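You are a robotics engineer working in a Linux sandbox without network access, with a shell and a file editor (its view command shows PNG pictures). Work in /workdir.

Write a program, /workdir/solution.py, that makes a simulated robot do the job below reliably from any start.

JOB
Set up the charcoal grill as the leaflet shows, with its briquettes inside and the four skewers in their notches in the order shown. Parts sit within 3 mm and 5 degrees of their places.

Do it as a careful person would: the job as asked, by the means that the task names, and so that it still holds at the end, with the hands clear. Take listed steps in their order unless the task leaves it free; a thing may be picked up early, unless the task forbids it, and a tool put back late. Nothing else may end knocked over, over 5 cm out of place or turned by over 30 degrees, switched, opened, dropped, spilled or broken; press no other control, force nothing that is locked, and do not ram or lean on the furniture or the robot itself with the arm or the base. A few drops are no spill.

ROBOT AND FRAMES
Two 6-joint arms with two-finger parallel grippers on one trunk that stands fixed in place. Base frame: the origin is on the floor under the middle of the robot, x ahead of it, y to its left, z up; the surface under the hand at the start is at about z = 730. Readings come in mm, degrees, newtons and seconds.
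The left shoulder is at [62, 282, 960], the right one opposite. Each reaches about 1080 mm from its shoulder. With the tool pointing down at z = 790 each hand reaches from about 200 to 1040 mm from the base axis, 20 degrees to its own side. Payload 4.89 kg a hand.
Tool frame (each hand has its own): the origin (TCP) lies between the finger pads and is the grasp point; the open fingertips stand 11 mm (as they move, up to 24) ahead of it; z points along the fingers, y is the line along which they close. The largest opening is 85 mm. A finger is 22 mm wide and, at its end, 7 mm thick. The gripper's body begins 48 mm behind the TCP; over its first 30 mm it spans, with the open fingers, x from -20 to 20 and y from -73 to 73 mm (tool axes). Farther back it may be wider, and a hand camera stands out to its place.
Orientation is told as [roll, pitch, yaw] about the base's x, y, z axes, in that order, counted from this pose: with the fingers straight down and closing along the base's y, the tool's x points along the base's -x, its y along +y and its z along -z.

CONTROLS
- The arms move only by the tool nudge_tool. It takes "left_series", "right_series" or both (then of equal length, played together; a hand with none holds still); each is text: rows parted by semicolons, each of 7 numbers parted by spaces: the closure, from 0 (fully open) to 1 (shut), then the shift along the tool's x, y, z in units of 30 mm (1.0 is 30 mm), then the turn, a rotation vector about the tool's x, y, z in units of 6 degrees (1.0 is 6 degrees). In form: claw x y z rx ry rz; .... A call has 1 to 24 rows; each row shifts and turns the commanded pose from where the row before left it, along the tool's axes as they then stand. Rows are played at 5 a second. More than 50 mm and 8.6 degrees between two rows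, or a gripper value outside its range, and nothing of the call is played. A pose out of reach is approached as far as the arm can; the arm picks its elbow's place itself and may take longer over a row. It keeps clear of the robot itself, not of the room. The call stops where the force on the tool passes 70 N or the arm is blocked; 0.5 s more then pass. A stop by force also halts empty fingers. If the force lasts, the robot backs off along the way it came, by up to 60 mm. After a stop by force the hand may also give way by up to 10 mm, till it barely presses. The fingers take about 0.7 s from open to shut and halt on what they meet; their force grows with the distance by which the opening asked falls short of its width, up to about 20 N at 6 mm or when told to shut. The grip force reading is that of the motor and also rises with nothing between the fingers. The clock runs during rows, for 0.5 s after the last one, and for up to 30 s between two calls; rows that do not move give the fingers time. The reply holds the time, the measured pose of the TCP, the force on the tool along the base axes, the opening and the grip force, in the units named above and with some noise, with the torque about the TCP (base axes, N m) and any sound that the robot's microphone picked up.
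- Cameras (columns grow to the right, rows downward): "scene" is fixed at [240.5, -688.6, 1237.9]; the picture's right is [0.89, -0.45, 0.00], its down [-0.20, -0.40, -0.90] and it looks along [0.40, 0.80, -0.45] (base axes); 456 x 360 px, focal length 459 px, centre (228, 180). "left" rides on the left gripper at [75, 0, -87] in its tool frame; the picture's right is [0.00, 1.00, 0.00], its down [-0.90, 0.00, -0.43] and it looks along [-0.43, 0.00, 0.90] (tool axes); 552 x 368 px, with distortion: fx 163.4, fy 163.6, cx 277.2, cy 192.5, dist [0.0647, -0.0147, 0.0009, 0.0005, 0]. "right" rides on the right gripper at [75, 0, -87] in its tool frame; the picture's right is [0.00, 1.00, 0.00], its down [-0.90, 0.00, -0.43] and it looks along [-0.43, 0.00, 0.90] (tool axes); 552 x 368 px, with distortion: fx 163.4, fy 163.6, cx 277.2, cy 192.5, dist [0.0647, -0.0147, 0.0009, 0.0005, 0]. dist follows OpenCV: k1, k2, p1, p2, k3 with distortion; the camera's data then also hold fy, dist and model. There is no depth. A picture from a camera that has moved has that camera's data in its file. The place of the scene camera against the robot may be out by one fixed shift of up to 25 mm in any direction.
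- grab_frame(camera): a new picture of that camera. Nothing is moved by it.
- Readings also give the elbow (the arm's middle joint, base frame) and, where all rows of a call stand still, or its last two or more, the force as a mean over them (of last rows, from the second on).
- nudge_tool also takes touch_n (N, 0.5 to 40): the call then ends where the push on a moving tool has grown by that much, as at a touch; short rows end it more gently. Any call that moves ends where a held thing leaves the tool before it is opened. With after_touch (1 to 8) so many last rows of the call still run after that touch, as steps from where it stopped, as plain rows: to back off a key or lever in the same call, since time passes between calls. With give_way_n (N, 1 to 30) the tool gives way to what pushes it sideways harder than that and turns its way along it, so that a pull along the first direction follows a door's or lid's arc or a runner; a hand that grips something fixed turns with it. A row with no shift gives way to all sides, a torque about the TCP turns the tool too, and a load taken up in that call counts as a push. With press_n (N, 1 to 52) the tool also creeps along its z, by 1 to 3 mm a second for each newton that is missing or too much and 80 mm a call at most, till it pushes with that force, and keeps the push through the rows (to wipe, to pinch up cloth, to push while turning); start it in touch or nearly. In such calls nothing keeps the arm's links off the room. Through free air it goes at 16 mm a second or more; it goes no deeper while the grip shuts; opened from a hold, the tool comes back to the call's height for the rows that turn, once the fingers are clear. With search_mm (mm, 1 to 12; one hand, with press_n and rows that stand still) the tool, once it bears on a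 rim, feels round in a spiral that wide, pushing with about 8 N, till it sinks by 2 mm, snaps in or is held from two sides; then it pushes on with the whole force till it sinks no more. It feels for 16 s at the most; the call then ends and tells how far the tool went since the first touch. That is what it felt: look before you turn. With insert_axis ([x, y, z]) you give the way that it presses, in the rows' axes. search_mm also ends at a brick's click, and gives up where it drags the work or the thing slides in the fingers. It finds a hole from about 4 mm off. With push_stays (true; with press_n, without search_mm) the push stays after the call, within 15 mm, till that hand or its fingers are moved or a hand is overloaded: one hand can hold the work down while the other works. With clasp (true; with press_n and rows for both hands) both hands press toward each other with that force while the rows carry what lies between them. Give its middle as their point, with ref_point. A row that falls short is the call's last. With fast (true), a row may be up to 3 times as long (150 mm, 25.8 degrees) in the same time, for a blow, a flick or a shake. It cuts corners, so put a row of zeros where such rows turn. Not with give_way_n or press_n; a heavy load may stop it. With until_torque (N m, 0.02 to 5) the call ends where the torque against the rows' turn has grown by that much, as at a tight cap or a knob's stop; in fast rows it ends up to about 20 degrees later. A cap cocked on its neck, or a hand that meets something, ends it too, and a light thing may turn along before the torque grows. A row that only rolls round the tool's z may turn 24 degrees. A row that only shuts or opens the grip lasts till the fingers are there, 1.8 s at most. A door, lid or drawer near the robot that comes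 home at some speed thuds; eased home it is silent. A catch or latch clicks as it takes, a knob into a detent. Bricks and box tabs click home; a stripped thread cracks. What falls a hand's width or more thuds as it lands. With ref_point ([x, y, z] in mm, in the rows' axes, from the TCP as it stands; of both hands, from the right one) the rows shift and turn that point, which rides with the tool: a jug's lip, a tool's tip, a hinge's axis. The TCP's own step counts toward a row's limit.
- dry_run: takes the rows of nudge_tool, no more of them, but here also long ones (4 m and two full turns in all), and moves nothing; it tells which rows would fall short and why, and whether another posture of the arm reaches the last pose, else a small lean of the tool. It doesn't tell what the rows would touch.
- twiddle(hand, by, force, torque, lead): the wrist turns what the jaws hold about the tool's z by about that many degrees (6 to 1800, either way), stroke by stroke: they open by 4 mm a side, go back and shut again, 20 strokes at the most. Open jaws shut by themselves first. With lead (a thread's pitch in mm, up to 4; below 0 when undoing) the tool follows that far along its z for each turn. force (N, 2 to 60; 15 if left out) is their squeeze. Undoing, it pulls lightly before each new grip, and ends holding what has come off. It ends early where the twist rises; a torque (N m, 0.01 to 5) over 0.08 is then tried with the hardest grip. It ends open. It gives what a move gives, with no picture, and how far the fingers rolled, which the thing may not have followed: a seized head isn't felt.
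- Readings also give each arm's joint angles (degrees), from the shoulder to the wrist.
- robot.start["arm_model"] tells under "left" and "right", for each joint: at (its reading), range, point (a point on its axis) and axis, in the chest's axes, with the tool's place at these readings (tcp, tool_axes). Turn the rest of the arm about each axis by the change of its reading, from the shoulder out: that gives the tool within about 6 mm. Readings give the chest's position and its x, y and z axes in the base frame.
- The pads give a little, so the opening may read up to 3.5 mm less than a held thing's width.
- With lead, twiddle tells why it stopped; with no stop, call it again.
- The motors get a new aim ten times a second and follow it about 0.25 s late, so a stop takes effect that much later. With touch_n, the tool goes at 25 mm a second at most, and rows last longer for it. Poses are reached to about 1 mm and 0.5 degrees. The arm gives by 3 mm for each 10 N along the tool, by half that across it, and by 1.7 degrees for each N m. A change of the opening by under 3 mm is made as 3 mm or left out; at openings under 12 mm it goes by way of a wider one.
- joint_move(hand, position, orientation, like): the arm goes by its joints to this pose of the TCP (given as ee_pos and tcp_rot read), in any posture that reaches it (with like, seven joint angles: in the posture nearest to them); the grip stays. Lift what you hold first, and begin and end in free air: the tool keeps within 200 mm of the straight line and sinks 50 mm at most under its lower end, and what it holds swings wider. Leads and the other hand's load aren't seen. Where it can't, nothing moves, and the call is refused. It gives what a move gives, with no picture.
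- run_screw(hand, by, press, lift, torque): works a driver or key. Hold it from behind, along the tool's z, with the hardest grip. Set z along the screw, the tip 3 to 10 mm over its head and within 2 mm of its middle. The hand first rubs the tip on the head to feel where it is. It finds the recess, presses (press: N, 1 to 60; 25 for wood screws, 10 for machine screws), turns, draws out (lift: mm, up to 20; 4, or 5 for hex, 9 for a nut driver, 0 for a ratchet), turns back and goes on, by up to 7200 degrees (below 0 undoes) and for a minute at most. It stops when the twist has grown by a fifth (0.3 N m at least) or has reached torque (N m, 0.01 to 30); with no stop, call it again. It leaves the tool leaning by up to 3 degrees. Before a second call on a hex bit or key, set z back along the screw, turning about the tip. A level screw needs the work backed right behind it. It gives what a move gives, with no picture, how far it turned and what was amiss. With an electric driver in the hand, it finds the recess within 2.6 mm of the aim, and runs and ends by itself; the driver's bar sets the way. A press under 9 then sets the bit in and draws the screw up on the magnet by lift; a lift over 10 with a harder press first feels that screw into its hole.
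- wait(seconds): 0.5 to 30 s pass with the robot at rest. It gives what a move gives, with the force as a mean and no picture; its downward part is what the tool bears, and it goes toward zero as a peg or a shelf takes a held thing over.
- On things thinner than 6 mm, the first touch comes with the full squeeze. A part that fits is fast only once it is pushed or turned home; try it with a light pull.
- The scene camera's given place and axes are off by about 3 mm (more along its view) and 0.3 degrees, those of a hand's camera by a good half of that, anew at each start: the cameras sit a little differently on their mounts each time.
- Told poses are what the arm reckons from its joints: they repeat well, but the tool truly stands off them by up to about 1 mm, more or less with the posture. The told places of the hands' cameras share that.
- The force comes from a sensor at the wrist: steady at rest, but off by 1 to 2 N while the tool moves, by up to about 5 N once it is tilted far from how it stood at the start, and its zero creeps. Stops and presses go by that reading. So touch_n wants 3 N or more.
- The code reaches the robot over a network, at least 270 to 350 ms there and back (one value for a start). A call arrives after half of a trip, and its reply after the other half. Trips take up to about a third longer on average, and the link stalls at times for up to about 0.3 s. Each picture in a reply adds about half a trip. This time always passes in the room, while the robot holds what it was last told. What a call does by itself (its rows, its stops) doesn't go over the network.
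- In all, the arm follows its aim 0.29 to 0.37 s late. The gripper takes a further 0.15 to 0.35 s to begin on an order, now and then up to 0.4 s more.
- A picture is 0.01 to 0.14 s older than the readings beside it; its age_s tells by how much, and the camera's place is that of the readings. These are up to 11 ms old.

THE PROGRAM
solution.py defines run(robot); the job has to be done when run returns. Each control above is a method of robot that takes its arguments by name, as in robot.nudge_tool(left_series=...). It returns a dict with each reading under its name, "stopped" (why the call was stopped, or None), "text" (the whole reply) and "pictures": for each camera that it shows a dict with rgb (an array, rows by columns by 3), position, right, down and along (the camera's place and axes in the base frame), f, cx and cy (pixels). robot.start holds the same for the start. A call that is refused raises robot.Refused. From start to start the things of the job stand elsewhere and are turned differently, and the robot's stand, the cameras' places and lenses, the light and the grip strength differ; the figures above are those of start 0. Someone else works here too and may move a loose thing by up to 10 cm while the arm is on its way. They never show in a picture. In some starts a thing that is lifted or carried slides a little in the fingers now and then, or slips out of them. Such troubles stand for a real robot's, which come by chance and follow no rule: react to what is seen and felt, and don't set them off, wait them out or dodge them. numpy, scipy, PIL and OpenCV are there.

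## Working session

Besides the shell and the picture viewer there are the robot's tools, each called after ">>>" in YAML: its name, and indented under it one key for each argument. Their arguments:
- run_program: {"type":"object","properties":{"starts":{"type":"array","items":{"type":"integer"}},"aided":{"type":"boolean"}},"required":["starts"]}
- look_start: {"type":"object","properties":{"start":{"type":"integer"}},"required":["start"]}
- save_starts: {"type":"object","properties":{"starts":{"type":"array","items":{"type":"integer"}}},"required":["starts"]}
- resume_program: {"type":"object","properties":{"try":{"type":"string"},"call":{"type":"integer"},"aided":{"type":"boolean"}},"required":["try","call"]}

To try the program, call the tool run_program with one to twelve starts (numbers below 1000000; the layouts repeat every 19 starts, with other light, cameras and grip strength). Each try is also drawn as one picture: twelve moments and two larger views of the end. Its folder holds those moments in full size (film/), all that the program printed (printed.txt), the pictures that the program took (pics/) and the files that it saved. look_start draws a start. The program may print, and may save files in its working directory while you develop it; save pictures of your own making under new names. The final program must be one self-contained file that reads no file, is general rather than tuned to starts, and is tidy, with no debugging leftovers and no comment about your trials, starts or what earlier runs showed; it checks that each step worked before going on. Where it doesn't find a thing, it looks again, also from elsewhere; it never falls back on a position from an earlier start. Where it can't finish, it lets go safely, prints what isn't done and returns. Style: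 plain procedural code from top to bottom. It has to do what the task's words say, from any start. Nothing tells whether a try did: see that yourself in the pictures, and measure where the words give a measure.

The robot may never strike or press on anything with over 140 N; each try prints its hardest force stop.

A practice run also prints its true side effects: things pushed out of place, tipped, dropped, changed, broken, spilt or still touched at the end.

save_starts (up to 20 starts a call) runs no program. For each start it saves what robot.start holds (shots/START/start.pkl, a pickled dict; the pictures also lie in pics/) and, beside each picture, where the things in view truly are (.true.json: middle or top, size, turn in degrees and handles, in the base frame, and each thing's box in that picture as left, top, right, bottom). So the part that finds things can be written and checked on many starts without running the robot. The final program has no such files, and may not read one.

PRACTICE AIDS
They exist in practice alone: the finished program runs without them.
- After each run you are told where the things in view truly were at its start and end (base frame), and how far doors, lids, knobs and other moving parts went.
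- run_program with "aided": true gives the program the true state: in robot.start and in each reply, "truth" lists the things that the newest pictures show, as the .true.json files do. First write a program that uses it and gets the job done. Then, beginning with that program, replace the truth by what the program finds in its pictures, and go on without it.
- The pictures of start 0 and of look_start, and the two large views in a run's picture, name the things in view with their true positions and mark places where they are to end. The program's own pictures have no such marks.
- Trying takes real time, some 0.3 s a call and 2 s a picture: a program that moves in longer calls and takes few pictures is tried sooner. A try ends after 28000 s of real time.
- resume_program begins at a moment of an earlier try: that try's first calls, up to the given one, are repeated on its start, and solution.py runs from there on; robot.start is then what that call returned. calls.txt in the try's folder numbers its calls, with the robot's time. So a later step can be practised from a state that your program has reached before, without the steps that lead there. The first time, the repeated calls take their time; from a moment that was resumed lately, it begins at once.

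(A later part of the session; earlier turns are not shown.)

```bash
cd /workdir && . ./env.sh && cp -r src src_v11 && wc -l src/*.py && cat build.sh && cat src/a_head.py src/f_motion.py
```

```text
  134 src/a_head.py
  115 src/b_parts.py
   76 src/c_camera.py
  138 src/d_fit.py
  145 src/e_search.py
  112 src/e_tumble.py
  198 src/f_motion.py
   71 src/g_task.py
  153 src/g_update.py
  196 src/h_plan.py
  235 src/i_act.py
 1573 total
#!/bin/sh
cd /workdir; cat src/[a-y]_*.py > core.py
if [ "$1" = final ]; then cp core.py solution.py; else cat core.py dev/harness.py > solution.py; fi
python -c "import ast;ast.parse(open('/workdir/solution.py').read())"; wc -l core.py
"""Sets up the charcoal grill as its leaflet shows.

Lengths are in mm and angles in degrees. Poses are 4 x 4 matrices. A hand's frame has its origin at the TCP, z pointing
from the fingertips to the wrist and y along the closing line. A part's frame lies in the middle of its underside.
"""
from functools import cache
from itertools import product

import cv2
import numpy as np
from scipy.spatial import ConvexHull
from scipy.spatial.transform import Rotation

TABLE = 730.0
TABLE_DEPTH, TABLE_WIDTH = 714.0, 968.0
SIDE = {'left': 1, 'right': -1}
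FULL_OPENING = 85.0

state = {}


class Trouble(Exception):
    """Something that keeps the job from being finished."""


class Slipped(Exception):
    """The held part has left the fingers."""


# ---------------------------------------------------------------- poses and convex solids

def pose(x=0.0, y=0.0, z=0.0, yaw=0.0, pitch=0.0, roll=0.0):
    result = np.eye(4)
    result[:3, :3] = Rotation.from_euler('xyz', [roll, pitch, yaw], degrees=True).as_matrix()
    result[:3, 3] = x, y, z
    return result


def nudged(frame, change):
    """The frame shifted by change[:3] and turned by the rotation vector change[3:], both in its own axes."""
    step = np.eye(4)
    step[:3, :3] = cv2.Rodrigues(np.radians(np.asarray(change[3:], float)))[0]
    step[:3, 3] = change[:3]
    return frame @ step


def change_between(first, second):
    step = inverse(first) @ second
    return np.r_[step[:3, 3], Rotation.from_matrix(step[:3, :3]).as_rotvec(degrees=True)]


def inverse(frame):
    return np.linalg.inv(frame)


def carried(frame, points):
    return np.asarray(points, float) @ frame[:3, :3].T + frame[:3, 3]


def raised(frame, height):
    return pose(z=height) @ frame


def yaw_of(frame):
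    return np.degrees(np.arctan2(frame[1, 0], frame[0, 0]))


def tilt_of(frame):
    return np.degrees(np.arccos(np.clip(frame[2, 2], -1, 1)))


def unit(vectors):
    return vectors / np.maximum(np.linalg.norm(vectors, axis=-1, keepdims=True), 1e-9)


def solid(corners, shade=0):
    """The convex hull of the corners, with its face planes and its edges as (corner, corner, face, face).

    The shade is 1 if it always shows brighter than what lies round it, and -1 if darker.
    """
    corners = np.asarray(corners, float)
    hull = ConvexHull(corners)
    same = (hull.equations[:, :3] @ hull.equations[:, :3].T > 0.99999).argmax(1)
    kept, face = np.unique(same, return_inverse=True)
    edges = [(*np.delete(hull.simplices[i], j), face[i], face[n])
             for i, neighbours in enumerate(hull.neighbors) for j, n in enumerate(neighbours)
             if n > i and face[n] != face[i]]
    return {'corners': corners, 'planes': hull.equations[kept], 'edges': np.array(edges), 'shade': shade}


def slab(x0, x1, y0, y1, z):
    return [[x, y, z] for x in (x0, x1) for y in (y0, y1)]


def ring(x, y, radius, z, sides=12):
    return [[x + radius * np.cos(a), y + radius * np.sin(a), z] for a in np.arange(sides) * 2 * np.pi / sides]


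def box(x0, x1, y0, y1, z0, z1):
    return solid(slab(x0, x1, y0, y1, z0) + slab(x0, x1, y0, y1, z1))


def mirrored(solids, x=False, y=False):
    signs = [[a, b, 1] for a in ((1, -1) if x else (1,)) for b in ((1, -1) if y else (1,))]
    return [solid(each['corners'] * sign, each['shade']) for each in solids for sign in signs]


def placed(frame, solids):
    back = inverse(frame)
    return [dict(each, corners=carried(frame, each['corners']), planes=each['planes'] @ back) for each in solids]


def first_hit(solids, origin, directions):
    """How far each ray, given by a unit vector, goes before it enters one of the solids."""
    nearest = np.full(len(directions), np.inf)
    for each in solids:
        planes, towards = each['planes'], unit(each['corners'] - origin)
        middle = unit(towards.sum(0))
        cone = (towards @ middle).min()
        near = np.flatnonzero(directions @ middle >= (cone if cone > 0 else -1))
        slope = directions[near] @ planes[:, :3].T
        reach = -(planes[:, :3] @ origin + planes[:, 3]) / np.where(slope == 0, 1e-12, slope)
        enter = np.where(slope < 0, reach, -np.inf).max(1)
        leave = np.where(slope >= 0, reach, np.inf).min(1)
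        nearest[near] = np.minimum(nearest[near], np.where((enter < leave) & (enter > 0), enter, np.inf))
    return nearest


def clearance(balls, solids):
    """The least gap between the balls, given as rows of (x, y, z, radius), and the solids."""
    gaps = [((balls[:, :3] @ each['planes'][:, :3].T + each['planes'][:, 3]).max(1) - balls[:, 3]).min()
            for each in solids]
    return min(gaps, default=np.inf)


# ---------------------------------------------------------------- moving the arms

TRAVEL_HEIGHT = 128.0


def balls_along(start, end, radius, count):
    return np.c_[np.linspace(start, end, count), np.full(count, radius)]


@cache
def gripper_balls(opening):
    y, tip = opening / 2, -finger_reach(opening)
    finger = np.vstack([balls_along((x, y + 3.8, tip + 3.8), (x, y + 3.8, tip + 38), 4.0, 8) for x in (-7.5, -2.5, 2.5, 7.5)]
                       + [balls_along((x, y + 7, tip + 18), (x, y + 8, tip + 38), 6.0, 4) for x in (-5, 5)]
                       + [balls_along((x, y + 8, tip + 44), (x, y + 25, tip + 52), 8.0, 4) for x in (-7, 7)]
                       + [balls_along((x, y + 8, tip + 46), (x, 14, 78), 9.0, 5) for x in (-11, 11)]
                       + [balls_along((0, y + 22, tip + 58), (0, 55, 78), 15.0, 3)])
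    body = np.vstack([balls_along((0, 0, 90), (0, 0, 190), 42.0, 5),
                      [[-75, 0, 90, 22], [-80, 0, 104, 32], [-50, 0, 110, 25], [42, 0, 110, 25]]])
    return np.vstack([finger, finger * [1, -1, 1, 1], body])


def hand_balls(frame, opening, load):
    """The hand at a pose, as balls. The load is given by its corners, in the hand's frame."""
    balls = np.vstack([gripper_balls(opening), np.c_[np.reshape(load, (-1, 3)), np.zeros(len(load))]])
    return np.c_[carried(frame, balls[:, :3]), balls[:, 3]]


def posture(hand, frame):
    """The arm with its elbow up: heading, roll of the last joint, distance from shoulder to wrist, and its links as balls."""
    side, up = SIDE[hand], frame[:3, 2]
    foot, wrist = np.array([60, 420 * side, 960]), frame[:3, 3] + 242 * up
    span = wrist - foot
    heading = np.arctan2(span[1], span[0]) + side * np.arcsin(min(134 / np.hypot(*span[:2]), 1))
    ahead, left = np.array([np.cos(heading), np.sin(heading), 0]), np.array([-np.sin(heading), np.cos(heading), 0])
    link = unit(np.cross(left, up))
    bend = wrist - 100 * link
    forward, upward = (bend - foot) @ ahead, bend[2] - foot[2]
    stretch = np.hypot(forward, upward)
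    rise = np.arctan2(upward, forward) + np.arccos(min((425 ** 2 + stretch ** 2 - 392 ** 2) / (850 * stretch), 1))
    elbow = foot + 425 * (np.cos(rise) * ahead + [0, 0, np.sin(rise)]) - 7 * side * left
    outer = bend + 127 * side * left
    links = np.vstack([balls_along(elbow, outer, 60.0, 7), balls_along(outer, bend, 58.0, 3), balls_along(bend, wrist, 56.0, 3)])
    roll = np.arctan2(frame[:3, 0] @ np.cross(up, link), frame[:3, 0] @ link)
    return np.degrees(heading), np.degrees(roll), stretch, links


def room_solids():
    """Table, side wall, back wall, the shelf on it, the counter to the right, and the leaflet."""
    front, back, right, left = state['table']
    return [box(front, back, right, left, 0, TABLE), box(-500, back, left, left + 200, 0, 2000),
            box(back, back + 200, -1000, left, 0, 2000), box(front + 500, back, right + 130, left, 1235, 1265),
            box(front - 100, back, -1000, right, 0, 900), *solids_of(each for each in state['things'] if each['name'] == 'leaflet')]


def freedom(hand, frame, opening, obstacles, load=()):
    """How much room the arm has at a pose, in mm at the fingers; negative if it can't be there."""
    _, roll, stretch, links = posture(hand, frame)
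    limits = min((808 - stretch) / 4, (171 - abs(roll)) / 2)
    if limits < 0:
        return limits
    return min(limits, (clearance(links, obstacles) - 10) / 4, clearance(hand_balls(frame, opening, load), obstacles))


def travel_pose(frame, opening, load=()):
    """The pose, raised or lowered until the hand and its load pass over everything on the table."""
    balls = hand_balls(frame, opening, load)
    tops = [top_of(thing) + 18 for thing in others_than(state['held'] and state['held']['thing']) if thing['name'] != 'leaflet']
    return raised(frame, max([TABLE + TRAVEL_HEIGHT, *tops]) - (balls[:, 2] - balls[:, 3]).min())


def drawn_back(frame, height):
    """The hand's pose that much higher; over the first stretch the pads keep to their planes."""
    closing = frame[:3, 1]
    return pose(*min(height, 30) * unit([0, 0, 1] - closing[2] * closing)) @ raised(frame, max(height - 30, 0))


def coordinates(hand, frame):
    """Position, lean and turn of a pose; the turn is counted so that the last joint stays within its range."""
    axis = np.cross([0, 0, 1], frame[:3, 2])
    lean = unit(axis) * np.degrees(np.arctan2(np.linalg.norm(axis), frame[2, 2]))
    turn = yaw_of(nudged(np.eye(4), [0, 0, 0, *-lean]) @ frame)
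    heading, roll = posture(hand, frame)[:2]
    return np.r_[frame[:3, 3], lean[:2], turn + 360 * round((heading + roll - turn) / 360)]


def pose_at(values):
    return nudged(pose(*values[:3]), [0, 0, 0, *values[3:5], 0]) @ pose(yaw=values[5])


def path(first, last, step=42.0):
    """Poses between two sets of coordinates, one for each row, starting and ending gently."""
    span = last - first
    count = int(np.ceil(1.3 * max(np.linalg.norm(span[:3]) / step, (np.linalg.norm(span[3:5]) + abs(span[5])) / 8, 0.5)))
    shares = np.arange(1, count + 1) / count
    return [pose_at(first + span * share) for share in shares - 0.045 * np.sin(2 * np.pi * shares)]


def read_pose(hand):
    roll, pitch, yaw = state['reply'][hand + '_tcp_rot']
    return pose(*state['reply'][hand + '_ee_pos'], yaw, pitch, roll)


def width(hand):
    return state['reply'][hand + '_grip_width']


def holding(plan):
    return max(plan['across'] - 6, plan['squeeze'] + 0.9) < width(plan['hand']) < plan['across'] + 3


def play(hand, frames, still=2, **options):
    """Takes the hand through the poses, one a row. Returns why it stopped short, or None."""
    closure = 1 - state['opening'][hand] / FULL_OPENING
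    frames = frames + [[state['aim'][hand], *frames][-1]] * still
    for first in range(0, len(frames), 24):
        aims = frames[first:first + 24]
        changes = [change_between(a, b) for a, b in zip([state['aim'][hand], *aims], aims)]
        rows = [' '.join('%.5f' % value for value in (closure, *change * [-1, 1, -1, -1, 1, -1] / [30, 30, 30, 6, 6, 6]))
                for change in changes]
        state['reply'] = state['robot'].nudge_tool(**{hand + '_series': '; '.join(rows)}, **options)
        stopped = state['reply']['stopped']
        if not stopped and np.any(np.abs(change_between(aims[-1], read_pose(hand))) > [15, 15, 15, 5, 5, 5]):
            stopped = 'fell short'
        slipped = state['held'] and ('left the tool' in (stopped or '') or not holding(state['held']))
        state['aim'][hand] = read_pose(hand) if stopped else aims[-1]
        if slipped:
            raise Slipped
        if stopped:
            return stopped
    return None


def move(hand, goal, step=42.0, **options):
    return play(hand, path(coordinates(hand, state['aim'][hand]), coordinates(hand, goal), step), **options)


def set_opening(hand, opening):
    state['opening'][hand] = opening
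    play(hand, [], still=4)


def open_space(hand):
    """A place over the table where the arm is free to turn."""
    return np.array([state['table'][0] + 230, state['table'][3] - 450 + 120 * SIDE[hand]])


def travel(hand, goal, load=()):
    """Goes to the goal over the things on the table, by the way that leaves enough room."""
    first, last = coordinates(hand, state['aim'][hand]), coordinates(hand, goal)
    safe = max(travel_pose(frame, width(hand), load)[2, 3] for frame in [state['aim'][hand], *path(first, last)])
    start, end = (np.r_[each[:2], max(each[2], safe), each[3:]] for each in (first, last))
    middle, obstacles, best, best_room = open_space(hand), room_solids(), None, -np.inf
    for way in ([], [np.r_[start[:3], end[3:]]], [np.r_[end[:3], start[3:]]], [np.r_[middle, start[2:]], np.r_[middle, end[2:]]]):
        stops = [first, start, *way, end, last]
        frames = [frame for a, b in zip(stops, stops[1:]) if np.abs(b - a).max() > 0.01 for frame in path(a, b)]
        room = min((freedom(hand, frame, width(hand), obstacles, load) for frame in frames), default=0)
        if room > best_room + 0.5:
            best, best_room = frames, room
        if room > 8:
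            break
    if best_room < -8:
        raise Trouble('the %s arm finds no free way' % hand)
    if play(hand, best):
        raise Trouble('the %s arm was stopped on its way' % hand)


def look(hand):
    picture = state['robot'].grab_frame(camera=hand)['pictures'][hand]
    state['aim'][hand] = told_camera(picture) @ inverse(state['told mount'][hand])
    return make_view(hand, picture, state['aim'][hand], width(hand))


def look_from(hand, goal):
    """A picture from the pose, or from as near to it as the arm has room."""
    nearer = (pose(*share * (open_space(hand) - goal[:2, 3])) @ goal for share in np.linspace(0, 1, 21))
    travel(hand, next((frame for frame in nearer if freedom(hand, frame, width(hand), room_solids()) > 2), goal))
    return look(hand)


def told_camera(picture):
    camera = pose(*picture['position'])
    camera[:3, :3] = Rotation.from_matrix(np.transpose([picture['right'], picture['down'], picture['along']])).as_matrix()
    return camera


def take_turn(hand):
    """Parks the other arm, high and out of the way."""
    for other in SIDE:
        if other != hand and state['parked'] != other:
            park(other)
            state['parked'] = other


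def park(hand):
    travel(hand, pose(345, min(state['table'][3] - 220, 480) if hand == 'left' else -400, 1080))
```

View /workdir/tmp/m.png

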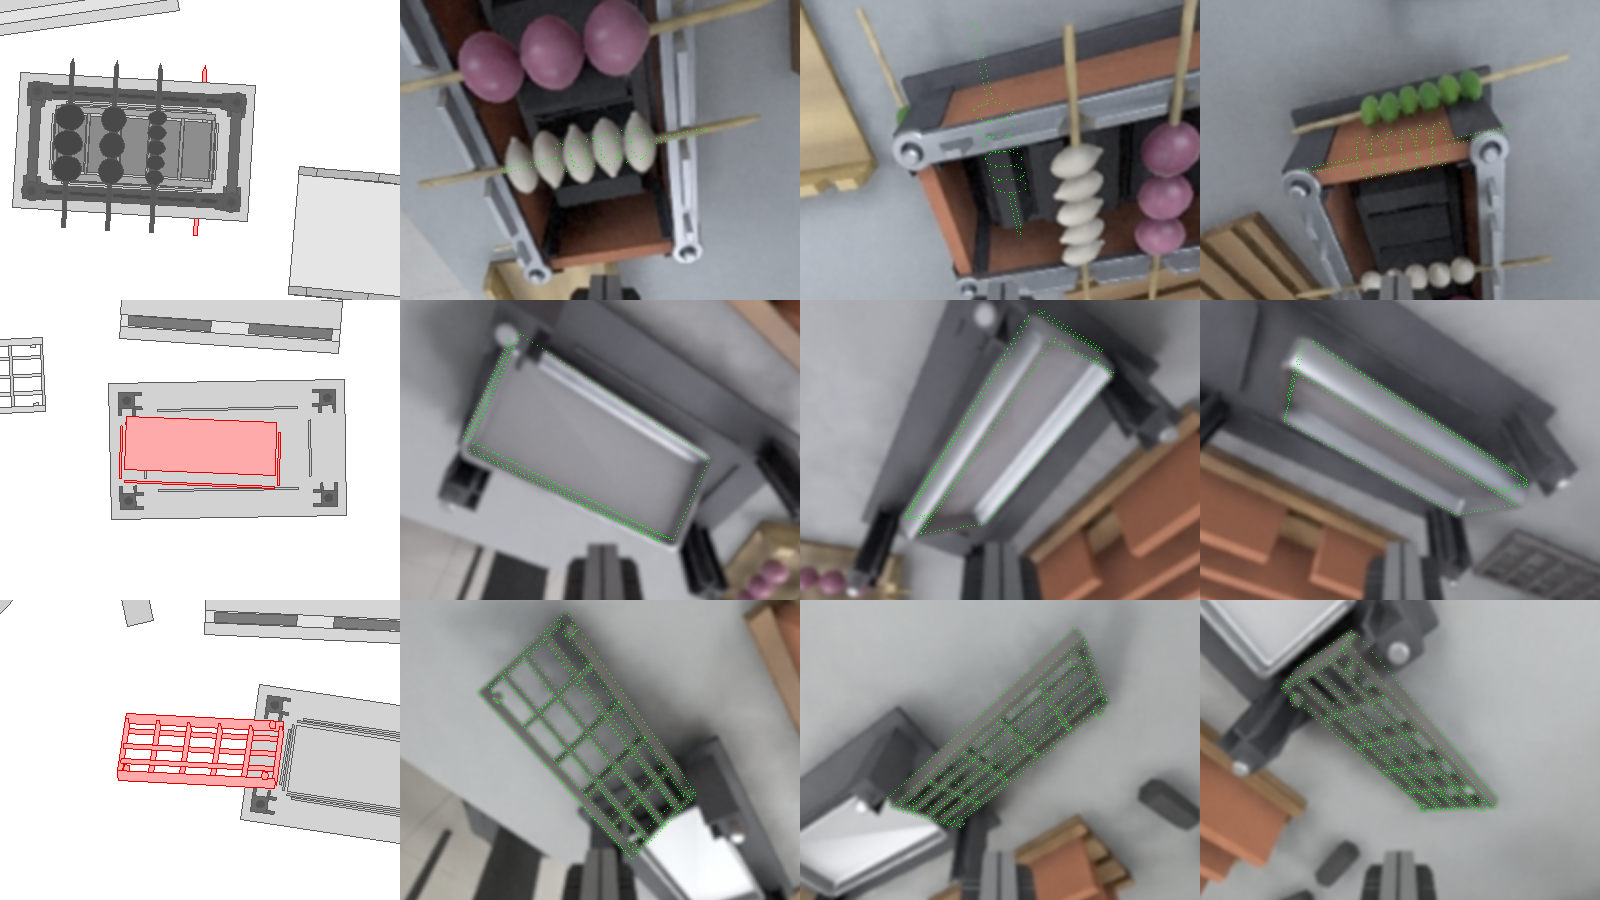

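```bash
cd /workdir && cat src/b_parts.py src/g_task.py src/g_update.py
```

```text
# ---------------------------------------------------------------- the things on the table

def kind(solids, colour, spread, alike=((0, 0),), lying=((0, 0),), turns=(0, 180), rolls=(0,)):
    """A model. Its colour is (brightness, red over green, green over blue), as logarithms against the table's.

    alike: the (pitch, roll) that leave its looks unchanged; lying: those in which it can lie, the best first;
    turns: the yaws in which it may sit in its place; rolls: those that don't matter, though they change its looks.
    """
    corners = np.vstack([each['corners'] for each in solids])
    middle = (corners.min(0) + corners.max(0)) / 2
    attitudes = [pose(0, 0, 0, 0, *angles) @ pose(*-middle) for angles in lying]
    flips = [pose(*middle, 0, *angles) @ pose(*-middle) for angles in alike]
    return {'solids': solids, 'corners': corners, 'hull': solid(corners), 'middle': middle, 'colour': np.array(colour),
            'spread': np.array(spread), 'holes': [each for each in solids if each['shade'] < 0],
            'turns': [pose(yaw=turn) for turn in turns], 'rolls': [pose(roll=roll) for roll in rolls],
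            'flips': flips, 'symmetries': flips + [pose(*middle, 180) @ pose(*-middle) @ flip for flip in flips],
            'rests': [raised(each, TABLE - carried(each, corners)[:, 2].min()) for each in attitudes]}


def base_solids():
    def cheek(x0, x1, y0, y1, top):
        return solid(slab(x0, x1, y0, y1, 20) + slab(x0, x1, y0, y1, 87.5) + slab(*top, 90.3))

    post = [box(92.8, 108.66, 42.64, 58.53, 20, 90.3),
            solid(ring(100.1, 50, 4, 90.3) + ring(100.1, 50, 4, 102.1) + ring(100.1, 50, 2.83, 103.2)),
            cheek(85.2, 92.8, 55.67, 58.53, (85.2, 92.8, 57.15, 58.53)),
            cheek(85.2, 92.8, 41.65, 44.5, (85.2, 92.8, 41.65, 43.03)),
            cheek(105.8, 108.66, 35.2, 42.64, (107.28, 108.66, 35.2, 42.64)),
            cheek(91.64, 94.5, 35.2, 42.64, (91.64, 93.02, 35.2, 42.64))]
    return ([box(-118, 118, -68, 68, 14, 20)] + mirrored(post, x=True, y=True)
            + mirrored([box(-70, 70, 39.3, 41.3, 20, 24.6)], y=True)
            + mirrored([box(81.5, 83.5, -28, 28, 20, 24.6)], x=True)
            + mirrored([solid(ring(100, 51, 10, 0, 8) + ring(100, 51, 10, 14, 8))], x=True, y=True))


def pan_solids():
    rim = [(-1.1, 16.9), (-0.6, 17.9), (0.6, 17.9), (1.1, 16.9), (0, 15.8)]
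    return ([solid(slab(-75.5, 75.5, -33.5, 33.5, 1.9) + slab(-75, 75, -33, 33, 0), 1)]
            + mirrored([solid([[x, 37 + y, z] for x in (-75, 75) for y, z in rim], 1)], y=True)
            + mirrored([solid([[79 + x, y, z] for y in (-33, 33) for x, z in rim], 1)], x=True))


def grate_solids():
    return (mirrored([box(-79.3, 79.3, 30.7, 37.1, 6.5, 14.9)], y=True)
            + [box(x - 1.35, x + 1.35, -30.7, 30.7, 6.5, 19.9) for x in np.arange(-2.5, 3) * 31.3]
            + [box(-78, 78, y - 1.75, y + 1.75, 6.5, 10.2) for y in (-18, 0, 18)]
            + mirrored([box(67.5, 72.5, 28, 33, 0, 6.5)], x=True, y=True))


def briquette_solids():
    return [solid([[x, y, 11.7 + z] for x, z, _ in ring(0, 0, 13.5, 0, 6) for y in (-28, 28)])]


def rail_solids():
    teeth = [(x - 18.9, x + 18.9, x - 14.1, x + 14.1) for x in (-44, 0, 44)]
    teeth += [(69.2, 85.8, 74, 81.1), (-85.8, -69.2, -81.1, -74)]
    return ([box(-93.1, 93.1, -6.9, 6.9, 0, 5.8)]
            + mirrored([solid(ring(100, 0, 9.8, 0, 16) + ring(100, 0, 9.8, 5.8, 16))], x=True)
            + mirrored([solid(ring(100, 0, 5, 5.7) + ring(100, 0, 5, 5.85), -1)], x=True)
            + [solid(slab(a, b, -1.9, 1.9, 5.8) + slab(c, d, -1.9, 1.9, 18)) for a, b, c, d in teeth])


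def skewer_solids(pieces, pitch, along, across, high, roll=0):
    """A stick along x, its point towards +x, with its food as it hangs. The frame lies on the stick's axis."""
    stick = solid([[x, y, z] for y, z, _ in ring(0, 0, 2, 0, 10) for x in (-85, 78)] + [[85, 0, 0]])
    ball = np.array([[np.sin(a), y, z] for a in np.radians(np.arange(-78, 79, 26))
                     for y, z, _ in ring(0, 0, np.cos(a), 0, 14)])
    piece = carried(pose(roll=roll), ball * [along, across, high])
    return [stick] + [solid(piece + [(i - (pieces - 1) / 2) * pitch, 0, 0]) for i in range(pieces)]


def rack_solids():
    return [box(-110, 110, -58, 58, 0, 8)] + mirrored([box(-110, 110, 6, 34, 8, 17.5), box(-110, 110, 46, 58, 8, 17.5)], y=True)


def tray_solids():
    teeth = [(x - 31, x + 31, x - 21, x + 21) for x in (-62, 0, 62)] + [(93, 111, 103, 111), (-111, -93, -111, -103)]
    side = [box(-111, 111, 56, 64, 6, 25)] + [solid(slab(a, b, 56, 64, 25) + slab(c, d, 56, 64, 37)) for a, b, c, d in teeth]
    return [box(-111, 111, -64, 64, 0, 6)] + mirrored(side, y=True)


DARK, METAL = ((-1.05, 0.01, -0.02), (0.6, 0.1, 0.1)), ((0, 0, -0.02), (9, 0.08, 0.08))
CLAY, PAPER = ((-0.7, 0.52, 0.32), (0.9, 0.1, 0.13)), ((0.35, 0.02, 0.05), (0.3, 0.08, 0.08))
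WALL = {'alike': [(0, 0), (0, 180)], 'lying': [(0, 0), (90, 0), (0, 90)]}
SKEWER = {'alike': [(0, roll) for roll in range(0, 360, 2)], 'turns': (0,)}
OBLONG = dict(SKEWER, rolls=range(0, 180, 30))
KINDS = {
    'base': kind(base_solids(), *DARK),
    'pan': kind(pan_solids(), *METAL, lying=[(0, 0), (0, 180)]),
    'grate': kind(grate_solids(), *DARK, lying=[(0, 0), (0, 180)]),
    'briquette': kind(briquette_solids(), (-1.2, 0.01, 0), (0.55, 0.1, 0.1),
                      alike=[(pitch, 0) for pitch in range(0, 360, 60)], lying=[(0, 0), (0, 90)]),
    'short wall': kind([box(-41.5, 41.5, -5, 5, 0, 70)], *CLAY, **WALL),
    'long wall': kind([box(-91.5, 91.5, -5, 5, 0, 70)], *CLAY, **WALL),
    'rail': kind(rail_solids(), *METAL, lying=[(0, 0), (0, 123), (0, 90)]),
    'tomato': kind(skewer_solids(3, 25.7, 12.9, 14.6, 14.6), (-0.5, 0.95, 0.47), (0.7, 0.28, 0.3), **SKEWER),
    'shallot': kind(skewer_solids(3, 26, 12.8, 12.6, 12.4), (-0.3, 0.5, -0.18), (0.7, 0.15, 0.18), **SKEWER),
    'garlic': kind(skewer_solids(5, 15, 7.2, 12.5, 7.2, 55), (0.2, 0.1, 0.14), (0.55, 0.06, 0.09), **OBLONG),
    'pepper': kind(skewer_solids(6, 12.4, 5.8, 16.8, 5.8, 23), (-0.5, -0.35, 0.8), (0.7, 0.2, 0.3), **OBLONG),
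    'rack': kind(rack_solids(), (-0.8, 0.28, 0.3), (0.8, 0.1, 0.14)),
    'tray': kind(tray_solids(), (-0.4, 0.2, 0.4), (0.7, 0.07, 0.16)),
    'leaflet foot': kind([solid(slab(0, 20, -210, 210, 1) + slab(20, 21, -210, 210, 35))], *PAPER),
    'leaflet': kind([solid(slab(0, 200, -210, 210, 0) + slab(147, 155, -210, 210, 267))], *PAPER),
}
WALL_SLOTS = [('short wall', pose(-60, -40, 8)), ('short wall', pose(60, -40, 8)),
              ('long wall', pose(0, 0, 8)), ('long wall', pose(0, 40, 8))]
KINDS['full rack'] = kind(rack_solids() + [placed(slot, KINDS[name]['solids'])[0] for name, slot in WALL_SLOTS],
                          (-0.7, 0.42, 0.31), (0.9, 0.18, 0.13))
SKEWERS = ('tomato', 'shallot', 'garlic', 'pepper')
HOLDER = {'short wall': 'rack', 'long wall': 'rack', **{name: 'tray' for name in SKEWERS}}
HEIGHT_IN = {'rack': 8.0, 'tray': 28.0, None: 0.0}
COUNTS = {'leaflet foot': 1, 'base': 1, **{name: 1 for name in SKEWERS}, 'tray': 1, 'full rack': 1,
          'grate': 1, 'briquette': 5, 'pan': 1, 'rail': 2}


# ---------------------------------------------------------------- learning the room

def measure_table():
    """Calibrates both cameras and finds the table's front edge and the wall at its left."""
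    views = []
    for hand in SIDE:
        first = state['robot'].start['pictures'][hand]
        x, y, z = state['aim'][hand][:3, 3]
        own = [make_view(hand, first, state['aim'][hand], width(hand))]
        move(hand, pose(500, y, max(z, 1020)))
        own.append(look(hand))
        state['mount'][hand], found = calibrate_camera(own)
        state['white'][hand] = np.mean([view['table'][1:] for view in own], 0)
        if found < 0.7:
            raise Trouble('the %s camera does not show its fingers' % hand)
        views += [dict(view, camera=view['where'] @ state['mount'][hand]) for view in own]
    xs, ys = np.arange(200, 760, CELL), np.arange(-200, 900, CELL)
    edges = plan_view(views, (200, 760, -200, 900), TABLE, KINDS['pan'])[..., 0]
    front = farthest_line(xs, np.percentile(edges[ys < 500], 25, axis=0))
    left = farthest_line(ys, np.percentile(-edges[:, xs > front + 20], 30, axis=1) * (ys > 450))
    state['table'] = front, front + TABLE_DEPTH, left - TABLE_WIDTH, left


def farthest_line(positions, strengths):
    if strengths.max() < 0.15:
        raise Trouble('the edges of the table do not show')
    last = np.flatnonzero(strengths > 0.6 * strengths.max())[-1]
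    return positions[np.argmax(strengths * (np.abs(positions - positions[last]) < 10))]


def survey(shift=0.0):
    """Pictures of the whole table."""
    front, _, _, left = state['table']
    views = []
    for hand, lanes in (('right', (left - 790, left - 590)), ('left', (left - 400, left - 195))):
        take_turn(hand)
        for lane, order in zip(lanes, (1, -1)):
            for x, pitch in [(130, 0), (280, 0), (415, -15)][::order]:
                views.append(look_from(hand, pose(front + x - shift, lane - shift, 920, pitch=pitch)))
    return views


def whole_table():
    front, _, right, left = state['table']
    return front + 15, front + 620, right + 20, left - 20


def find_everything():
    wanted = [name for name, count in COUNTS.items() for _ in range(count)]
    for shift in (0, 60):
        views = survey(shift)
        for name in list(wanted):
            frame = find(name, views, whole_table(), state['things'])
            if frame is not None:
                wanted.remove(name)
                members = {'full rack': [('rack', np.eye(4))] + WALL_SLOTS, 'leaflet foot': [('leaflet', np.eye(4))]}
                state['things'] += [{'name': member, 'pose': frame @ offset, 'rest': usual_rest(member), 'place': None,
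                                     'fallen': False, 'misses': 0, 'tries': 0}
                                    for member, offset in members.get(name, [(name, np.eye(4))])]
        if not wanted:
            return
    raise Trouble('not found: ' + ', '.join(wanted))


def the(name):
    return next(thing for thing in state['things'] if thing['name'] == name)


def others_than(*left_out):
    return [thing for thing in state['things'] if not any(thing is each for each in left_out)]


# ---------------------------------------------------------------- keeping track of the things

def levelled(thing):
    """The thing's pose, at the height and in the attitude in which it rests."""
    return pose(*thing['pose'][:2, 3], 0, yaw_of(thing['pose'] @ inverse(thing['rest']))) @ thing['rest']


def settle(thing, frame, anew=False):
    """Notes a thing's new pose, and with the base's that of all parts in it. Anew: its height and attitude have changed."""
    thing['pose'] = frame
    if anew:
        thing['rest'] = pose(*-frame[:2, 3]) @ frame
    for each in state['things']:
        if each['place'] is not None and thing['name'] == 'base':
            each['pose'] = frame @ each['place']


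def sight(thing, view):
    """Brings a thing's pose up to date from a view; False if it doesn't show where it was."""
    frame, edges, colour = judge(thing['name'], levelled(thing), [view], others_than(thing), (6, 6, 0.7, 0.3, 0.3, 4))
    shows = edges > 0.5 and colour > 0.15
    if shows:
        settle(thing, frame)
    return shows


def sight_base(views, slack=(4, 4, 0.7, 0.3, 0.3, 2)):
    """Like sight, for the base together with the walls and rails that it carries."""
    base = the('base')
    fitted = [thing for thing in state['things'] if thing['place'] is not None and top_of(thing) > TABLE + 85]
    frame, edges = fit('base', levelled(base), views, slack, solids_of(neighbours(others_than(base, *fitted), base['pose'])),
                       fittings=solids_of(dict(thing, pose=thing['place']) for thing in fitted))
    if edges > 0.45:
        settle(base, frame)
    return edges > 0.45


def look_round(hand, centre):
    """Pictures of a place on the table from four sides."""
    set_opening(hand, 0)
    heading = posture(hand, pose(*centre, 900))[0]
    return [look_from(hand, raised(travel_pose(pose(*centre, 0, heading + turn) @ pose(-20, pitch=-15), 0), 30))
            for turn in (-135, -45, 45, 135)]


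def resting(name, frame):
    """The pose nearest to this one in which a part lies still on the table or in its holder."""
    corners, middle = KINDS[name]['corners'], middle_of(name, frame)
    pairs = [(frame @ each, pose(*middle[:2], 0, yaw_of(frame @ each @ inverse(rest))) @ rest)
             for each in KINDS[name]['symmetries'] for rest in [usual_rest(name), *KINDS[name]['rests']]]
    return min(pairs, key=lambda pair: np.linalg.norm(carried(pair[0], corners) - carried(pair[1], corners), axis=1).max())[1]


def free_places(name):
    taken = [thing['place'] for thing in state['things'] if thing['name'] == name and thing['place'] is not None]
    return [place @ turn for place in PLACES[name][0] for turn in KINDS[name]['turns']
            if all(np.linalg.norm((other - place)[:3, 3]) > 10 for other in taken)]


def on_table(points):
    front, back, right, left = state['table']
    return np.all((points[..., :2] > [front, right]) & (points[..., :2] < [back, left]))


def may_have_moved(part):
    """Guides, pegs and walls keep most fitted parts from being knocked out of their places."""
    exposed = SKEWERS + ('briquette',) * bool(free_places('long wall'))
    return part['place'] is None or part['name'] in exposed


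def locate(thing, views, centre):
    """Notes where a part near the centre is: in a place in the base, at rest, or anyhow. Tells how well it shows there."""
    name, others, base = thing['name'], others_than(thing), the('base')['pose']
    trust, thing['place'] = 0.3 if thing['place'] is not None else 0.1, None
    guesses = []
    for guess in hunt(name, views, centre, others):
        guess = most_alike(name, guess, thing['pose'])
        if on_table(middle_of(name, guess)) and all(np.abs(change_between(other, guess)).max() > 6 for other in guesses):
            guesses.append(guess)
    trials = [(guess, (4, 4, 4, 4, 4, 4), 0, None) for guess in guesses[:6]]
    trials += [(most_alike(name, resting(name, guess), thing['pose']), (5, 5, 0.3, 0.3, 0.3, 4), 0.1, None)
               for guess in guesses[:3]]
    trials += [(base @ place, (1.5, 1.5, 0.5, 0.3, 0.3, 1), trust, place) for place in free_places(name)
               if np.linalg.norm((base @ place)[:2, 3] - centre) < 140]
    results = [(0, 0, thing['pose'], None)]
    for guess, slack, bonus, place in trials:
        frame, edges, colour = judge(name, guess, views, others, slack)
        overlap = max(-2 - clearance(skin_of(name, frame), solids_of(others)), 0) if place is None else 0
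        results.append((edges + 0.3 * colour + bonus - overlap / 10, edges + 0.3 * colour, frame, place))
    _, merit, frame, thing['place'] = max(results, key=lambda result: result[0])
    settle(thing, raised(frame, max(TABLE - carried(frame, KINDS[name]['corners'])[:, 2].min(), 0)), anew=True)
    return merit


def relocate(thing, views):
    """Looks for the base or a holder, which stay level, near where it was."""
    name, (x, y) = thing['name'], thing['pose'][:2, 3]
    apart = [each for each in others_than(thing) if each['place'] is None and HOLDER.get(each['name']) != name]
    frame = find(name, views, (x - 130, x + 130, y - 130, y + 130), apart)
    if frame is not None:
        settle(thing, most_alike(name, frame, thing['pose']))
    return frame is not None


def shows(thing, views):
    """Whether a thing shows about where it was; a loose one is brought up to date."""
    if thing['name'] == 'base':
        return sight_base(views, (12, 12, 0.7, 0.3, 0.3, 6))
    slack = (10, 10, 0.7, 0.3, 0.3, 6) if thing['place'] is None else (2, 2, 0.7, 0.3, 0.3, 2)
    frame, edges, colour = judge(thing['name'], levelled(thing) if thing['place'] is None else thing['pose'], views, others_than(thing), slack)
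    if edges > 0.55 and thing['place'] is None:
        settle(thing, frame)
    return edges > 0.55


def search_table(thing):
    """Notes where on the whole table a thing may be."""
    views = survey()
    for rest in [usual_rest(thing['name']), *KINDS[thing['name']]['rests']]:
        frame = find(thing['name'], views, whole_table(), others_than(thing), rest)
        if frame is not None:
            thing['place'] = None
            settle(thing, frame, anew=True)
            return


def take_stock(hand, thing):
    """Looks round a thing that isn't where it should be, and brings it and its neighbours up to date."""
    findings = []
    for attempt in range(4):
        if attempt == 2:
            search_table(thing)
        centre = middle_of(thing['name'], thing['pose'])[:2]
        take_turn(hand)
        views = look_round(hand, centre)
        near = neighbours(others_than(thing, the('leaflet')), pose(*centre), 200)
        for each in near:
            if each['name'] not in PLACES and not shows(each, views):
                relocate(each, views)
        doubted = [each for each in near if each['name'] in PLACES and may_have_moved(each) and not shows(each, views)]
        merit = locate(thing, views, centre) if thing['name'] in PLACES else shows(thing, views) or relocate(thing, views)
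        for each in doubted:
            if not shows(each, views):
                locate(each, views, middle_of(each['name'], each['pose'])[:2])
        if merit > 0.75 and (attempt or np.linalg.norm(middle_of(thing['name'], thing['pose'])[:2] - centre) < 80):
            return
        findings.append((merit, dict(thing)))
    merit, likeliest = max(findings, key=lambda finding: finding[0])
    if merit < 0.55:
        raise Trouble('the %s is lost' % thing['name'])
    thing.update(likeliest)
```

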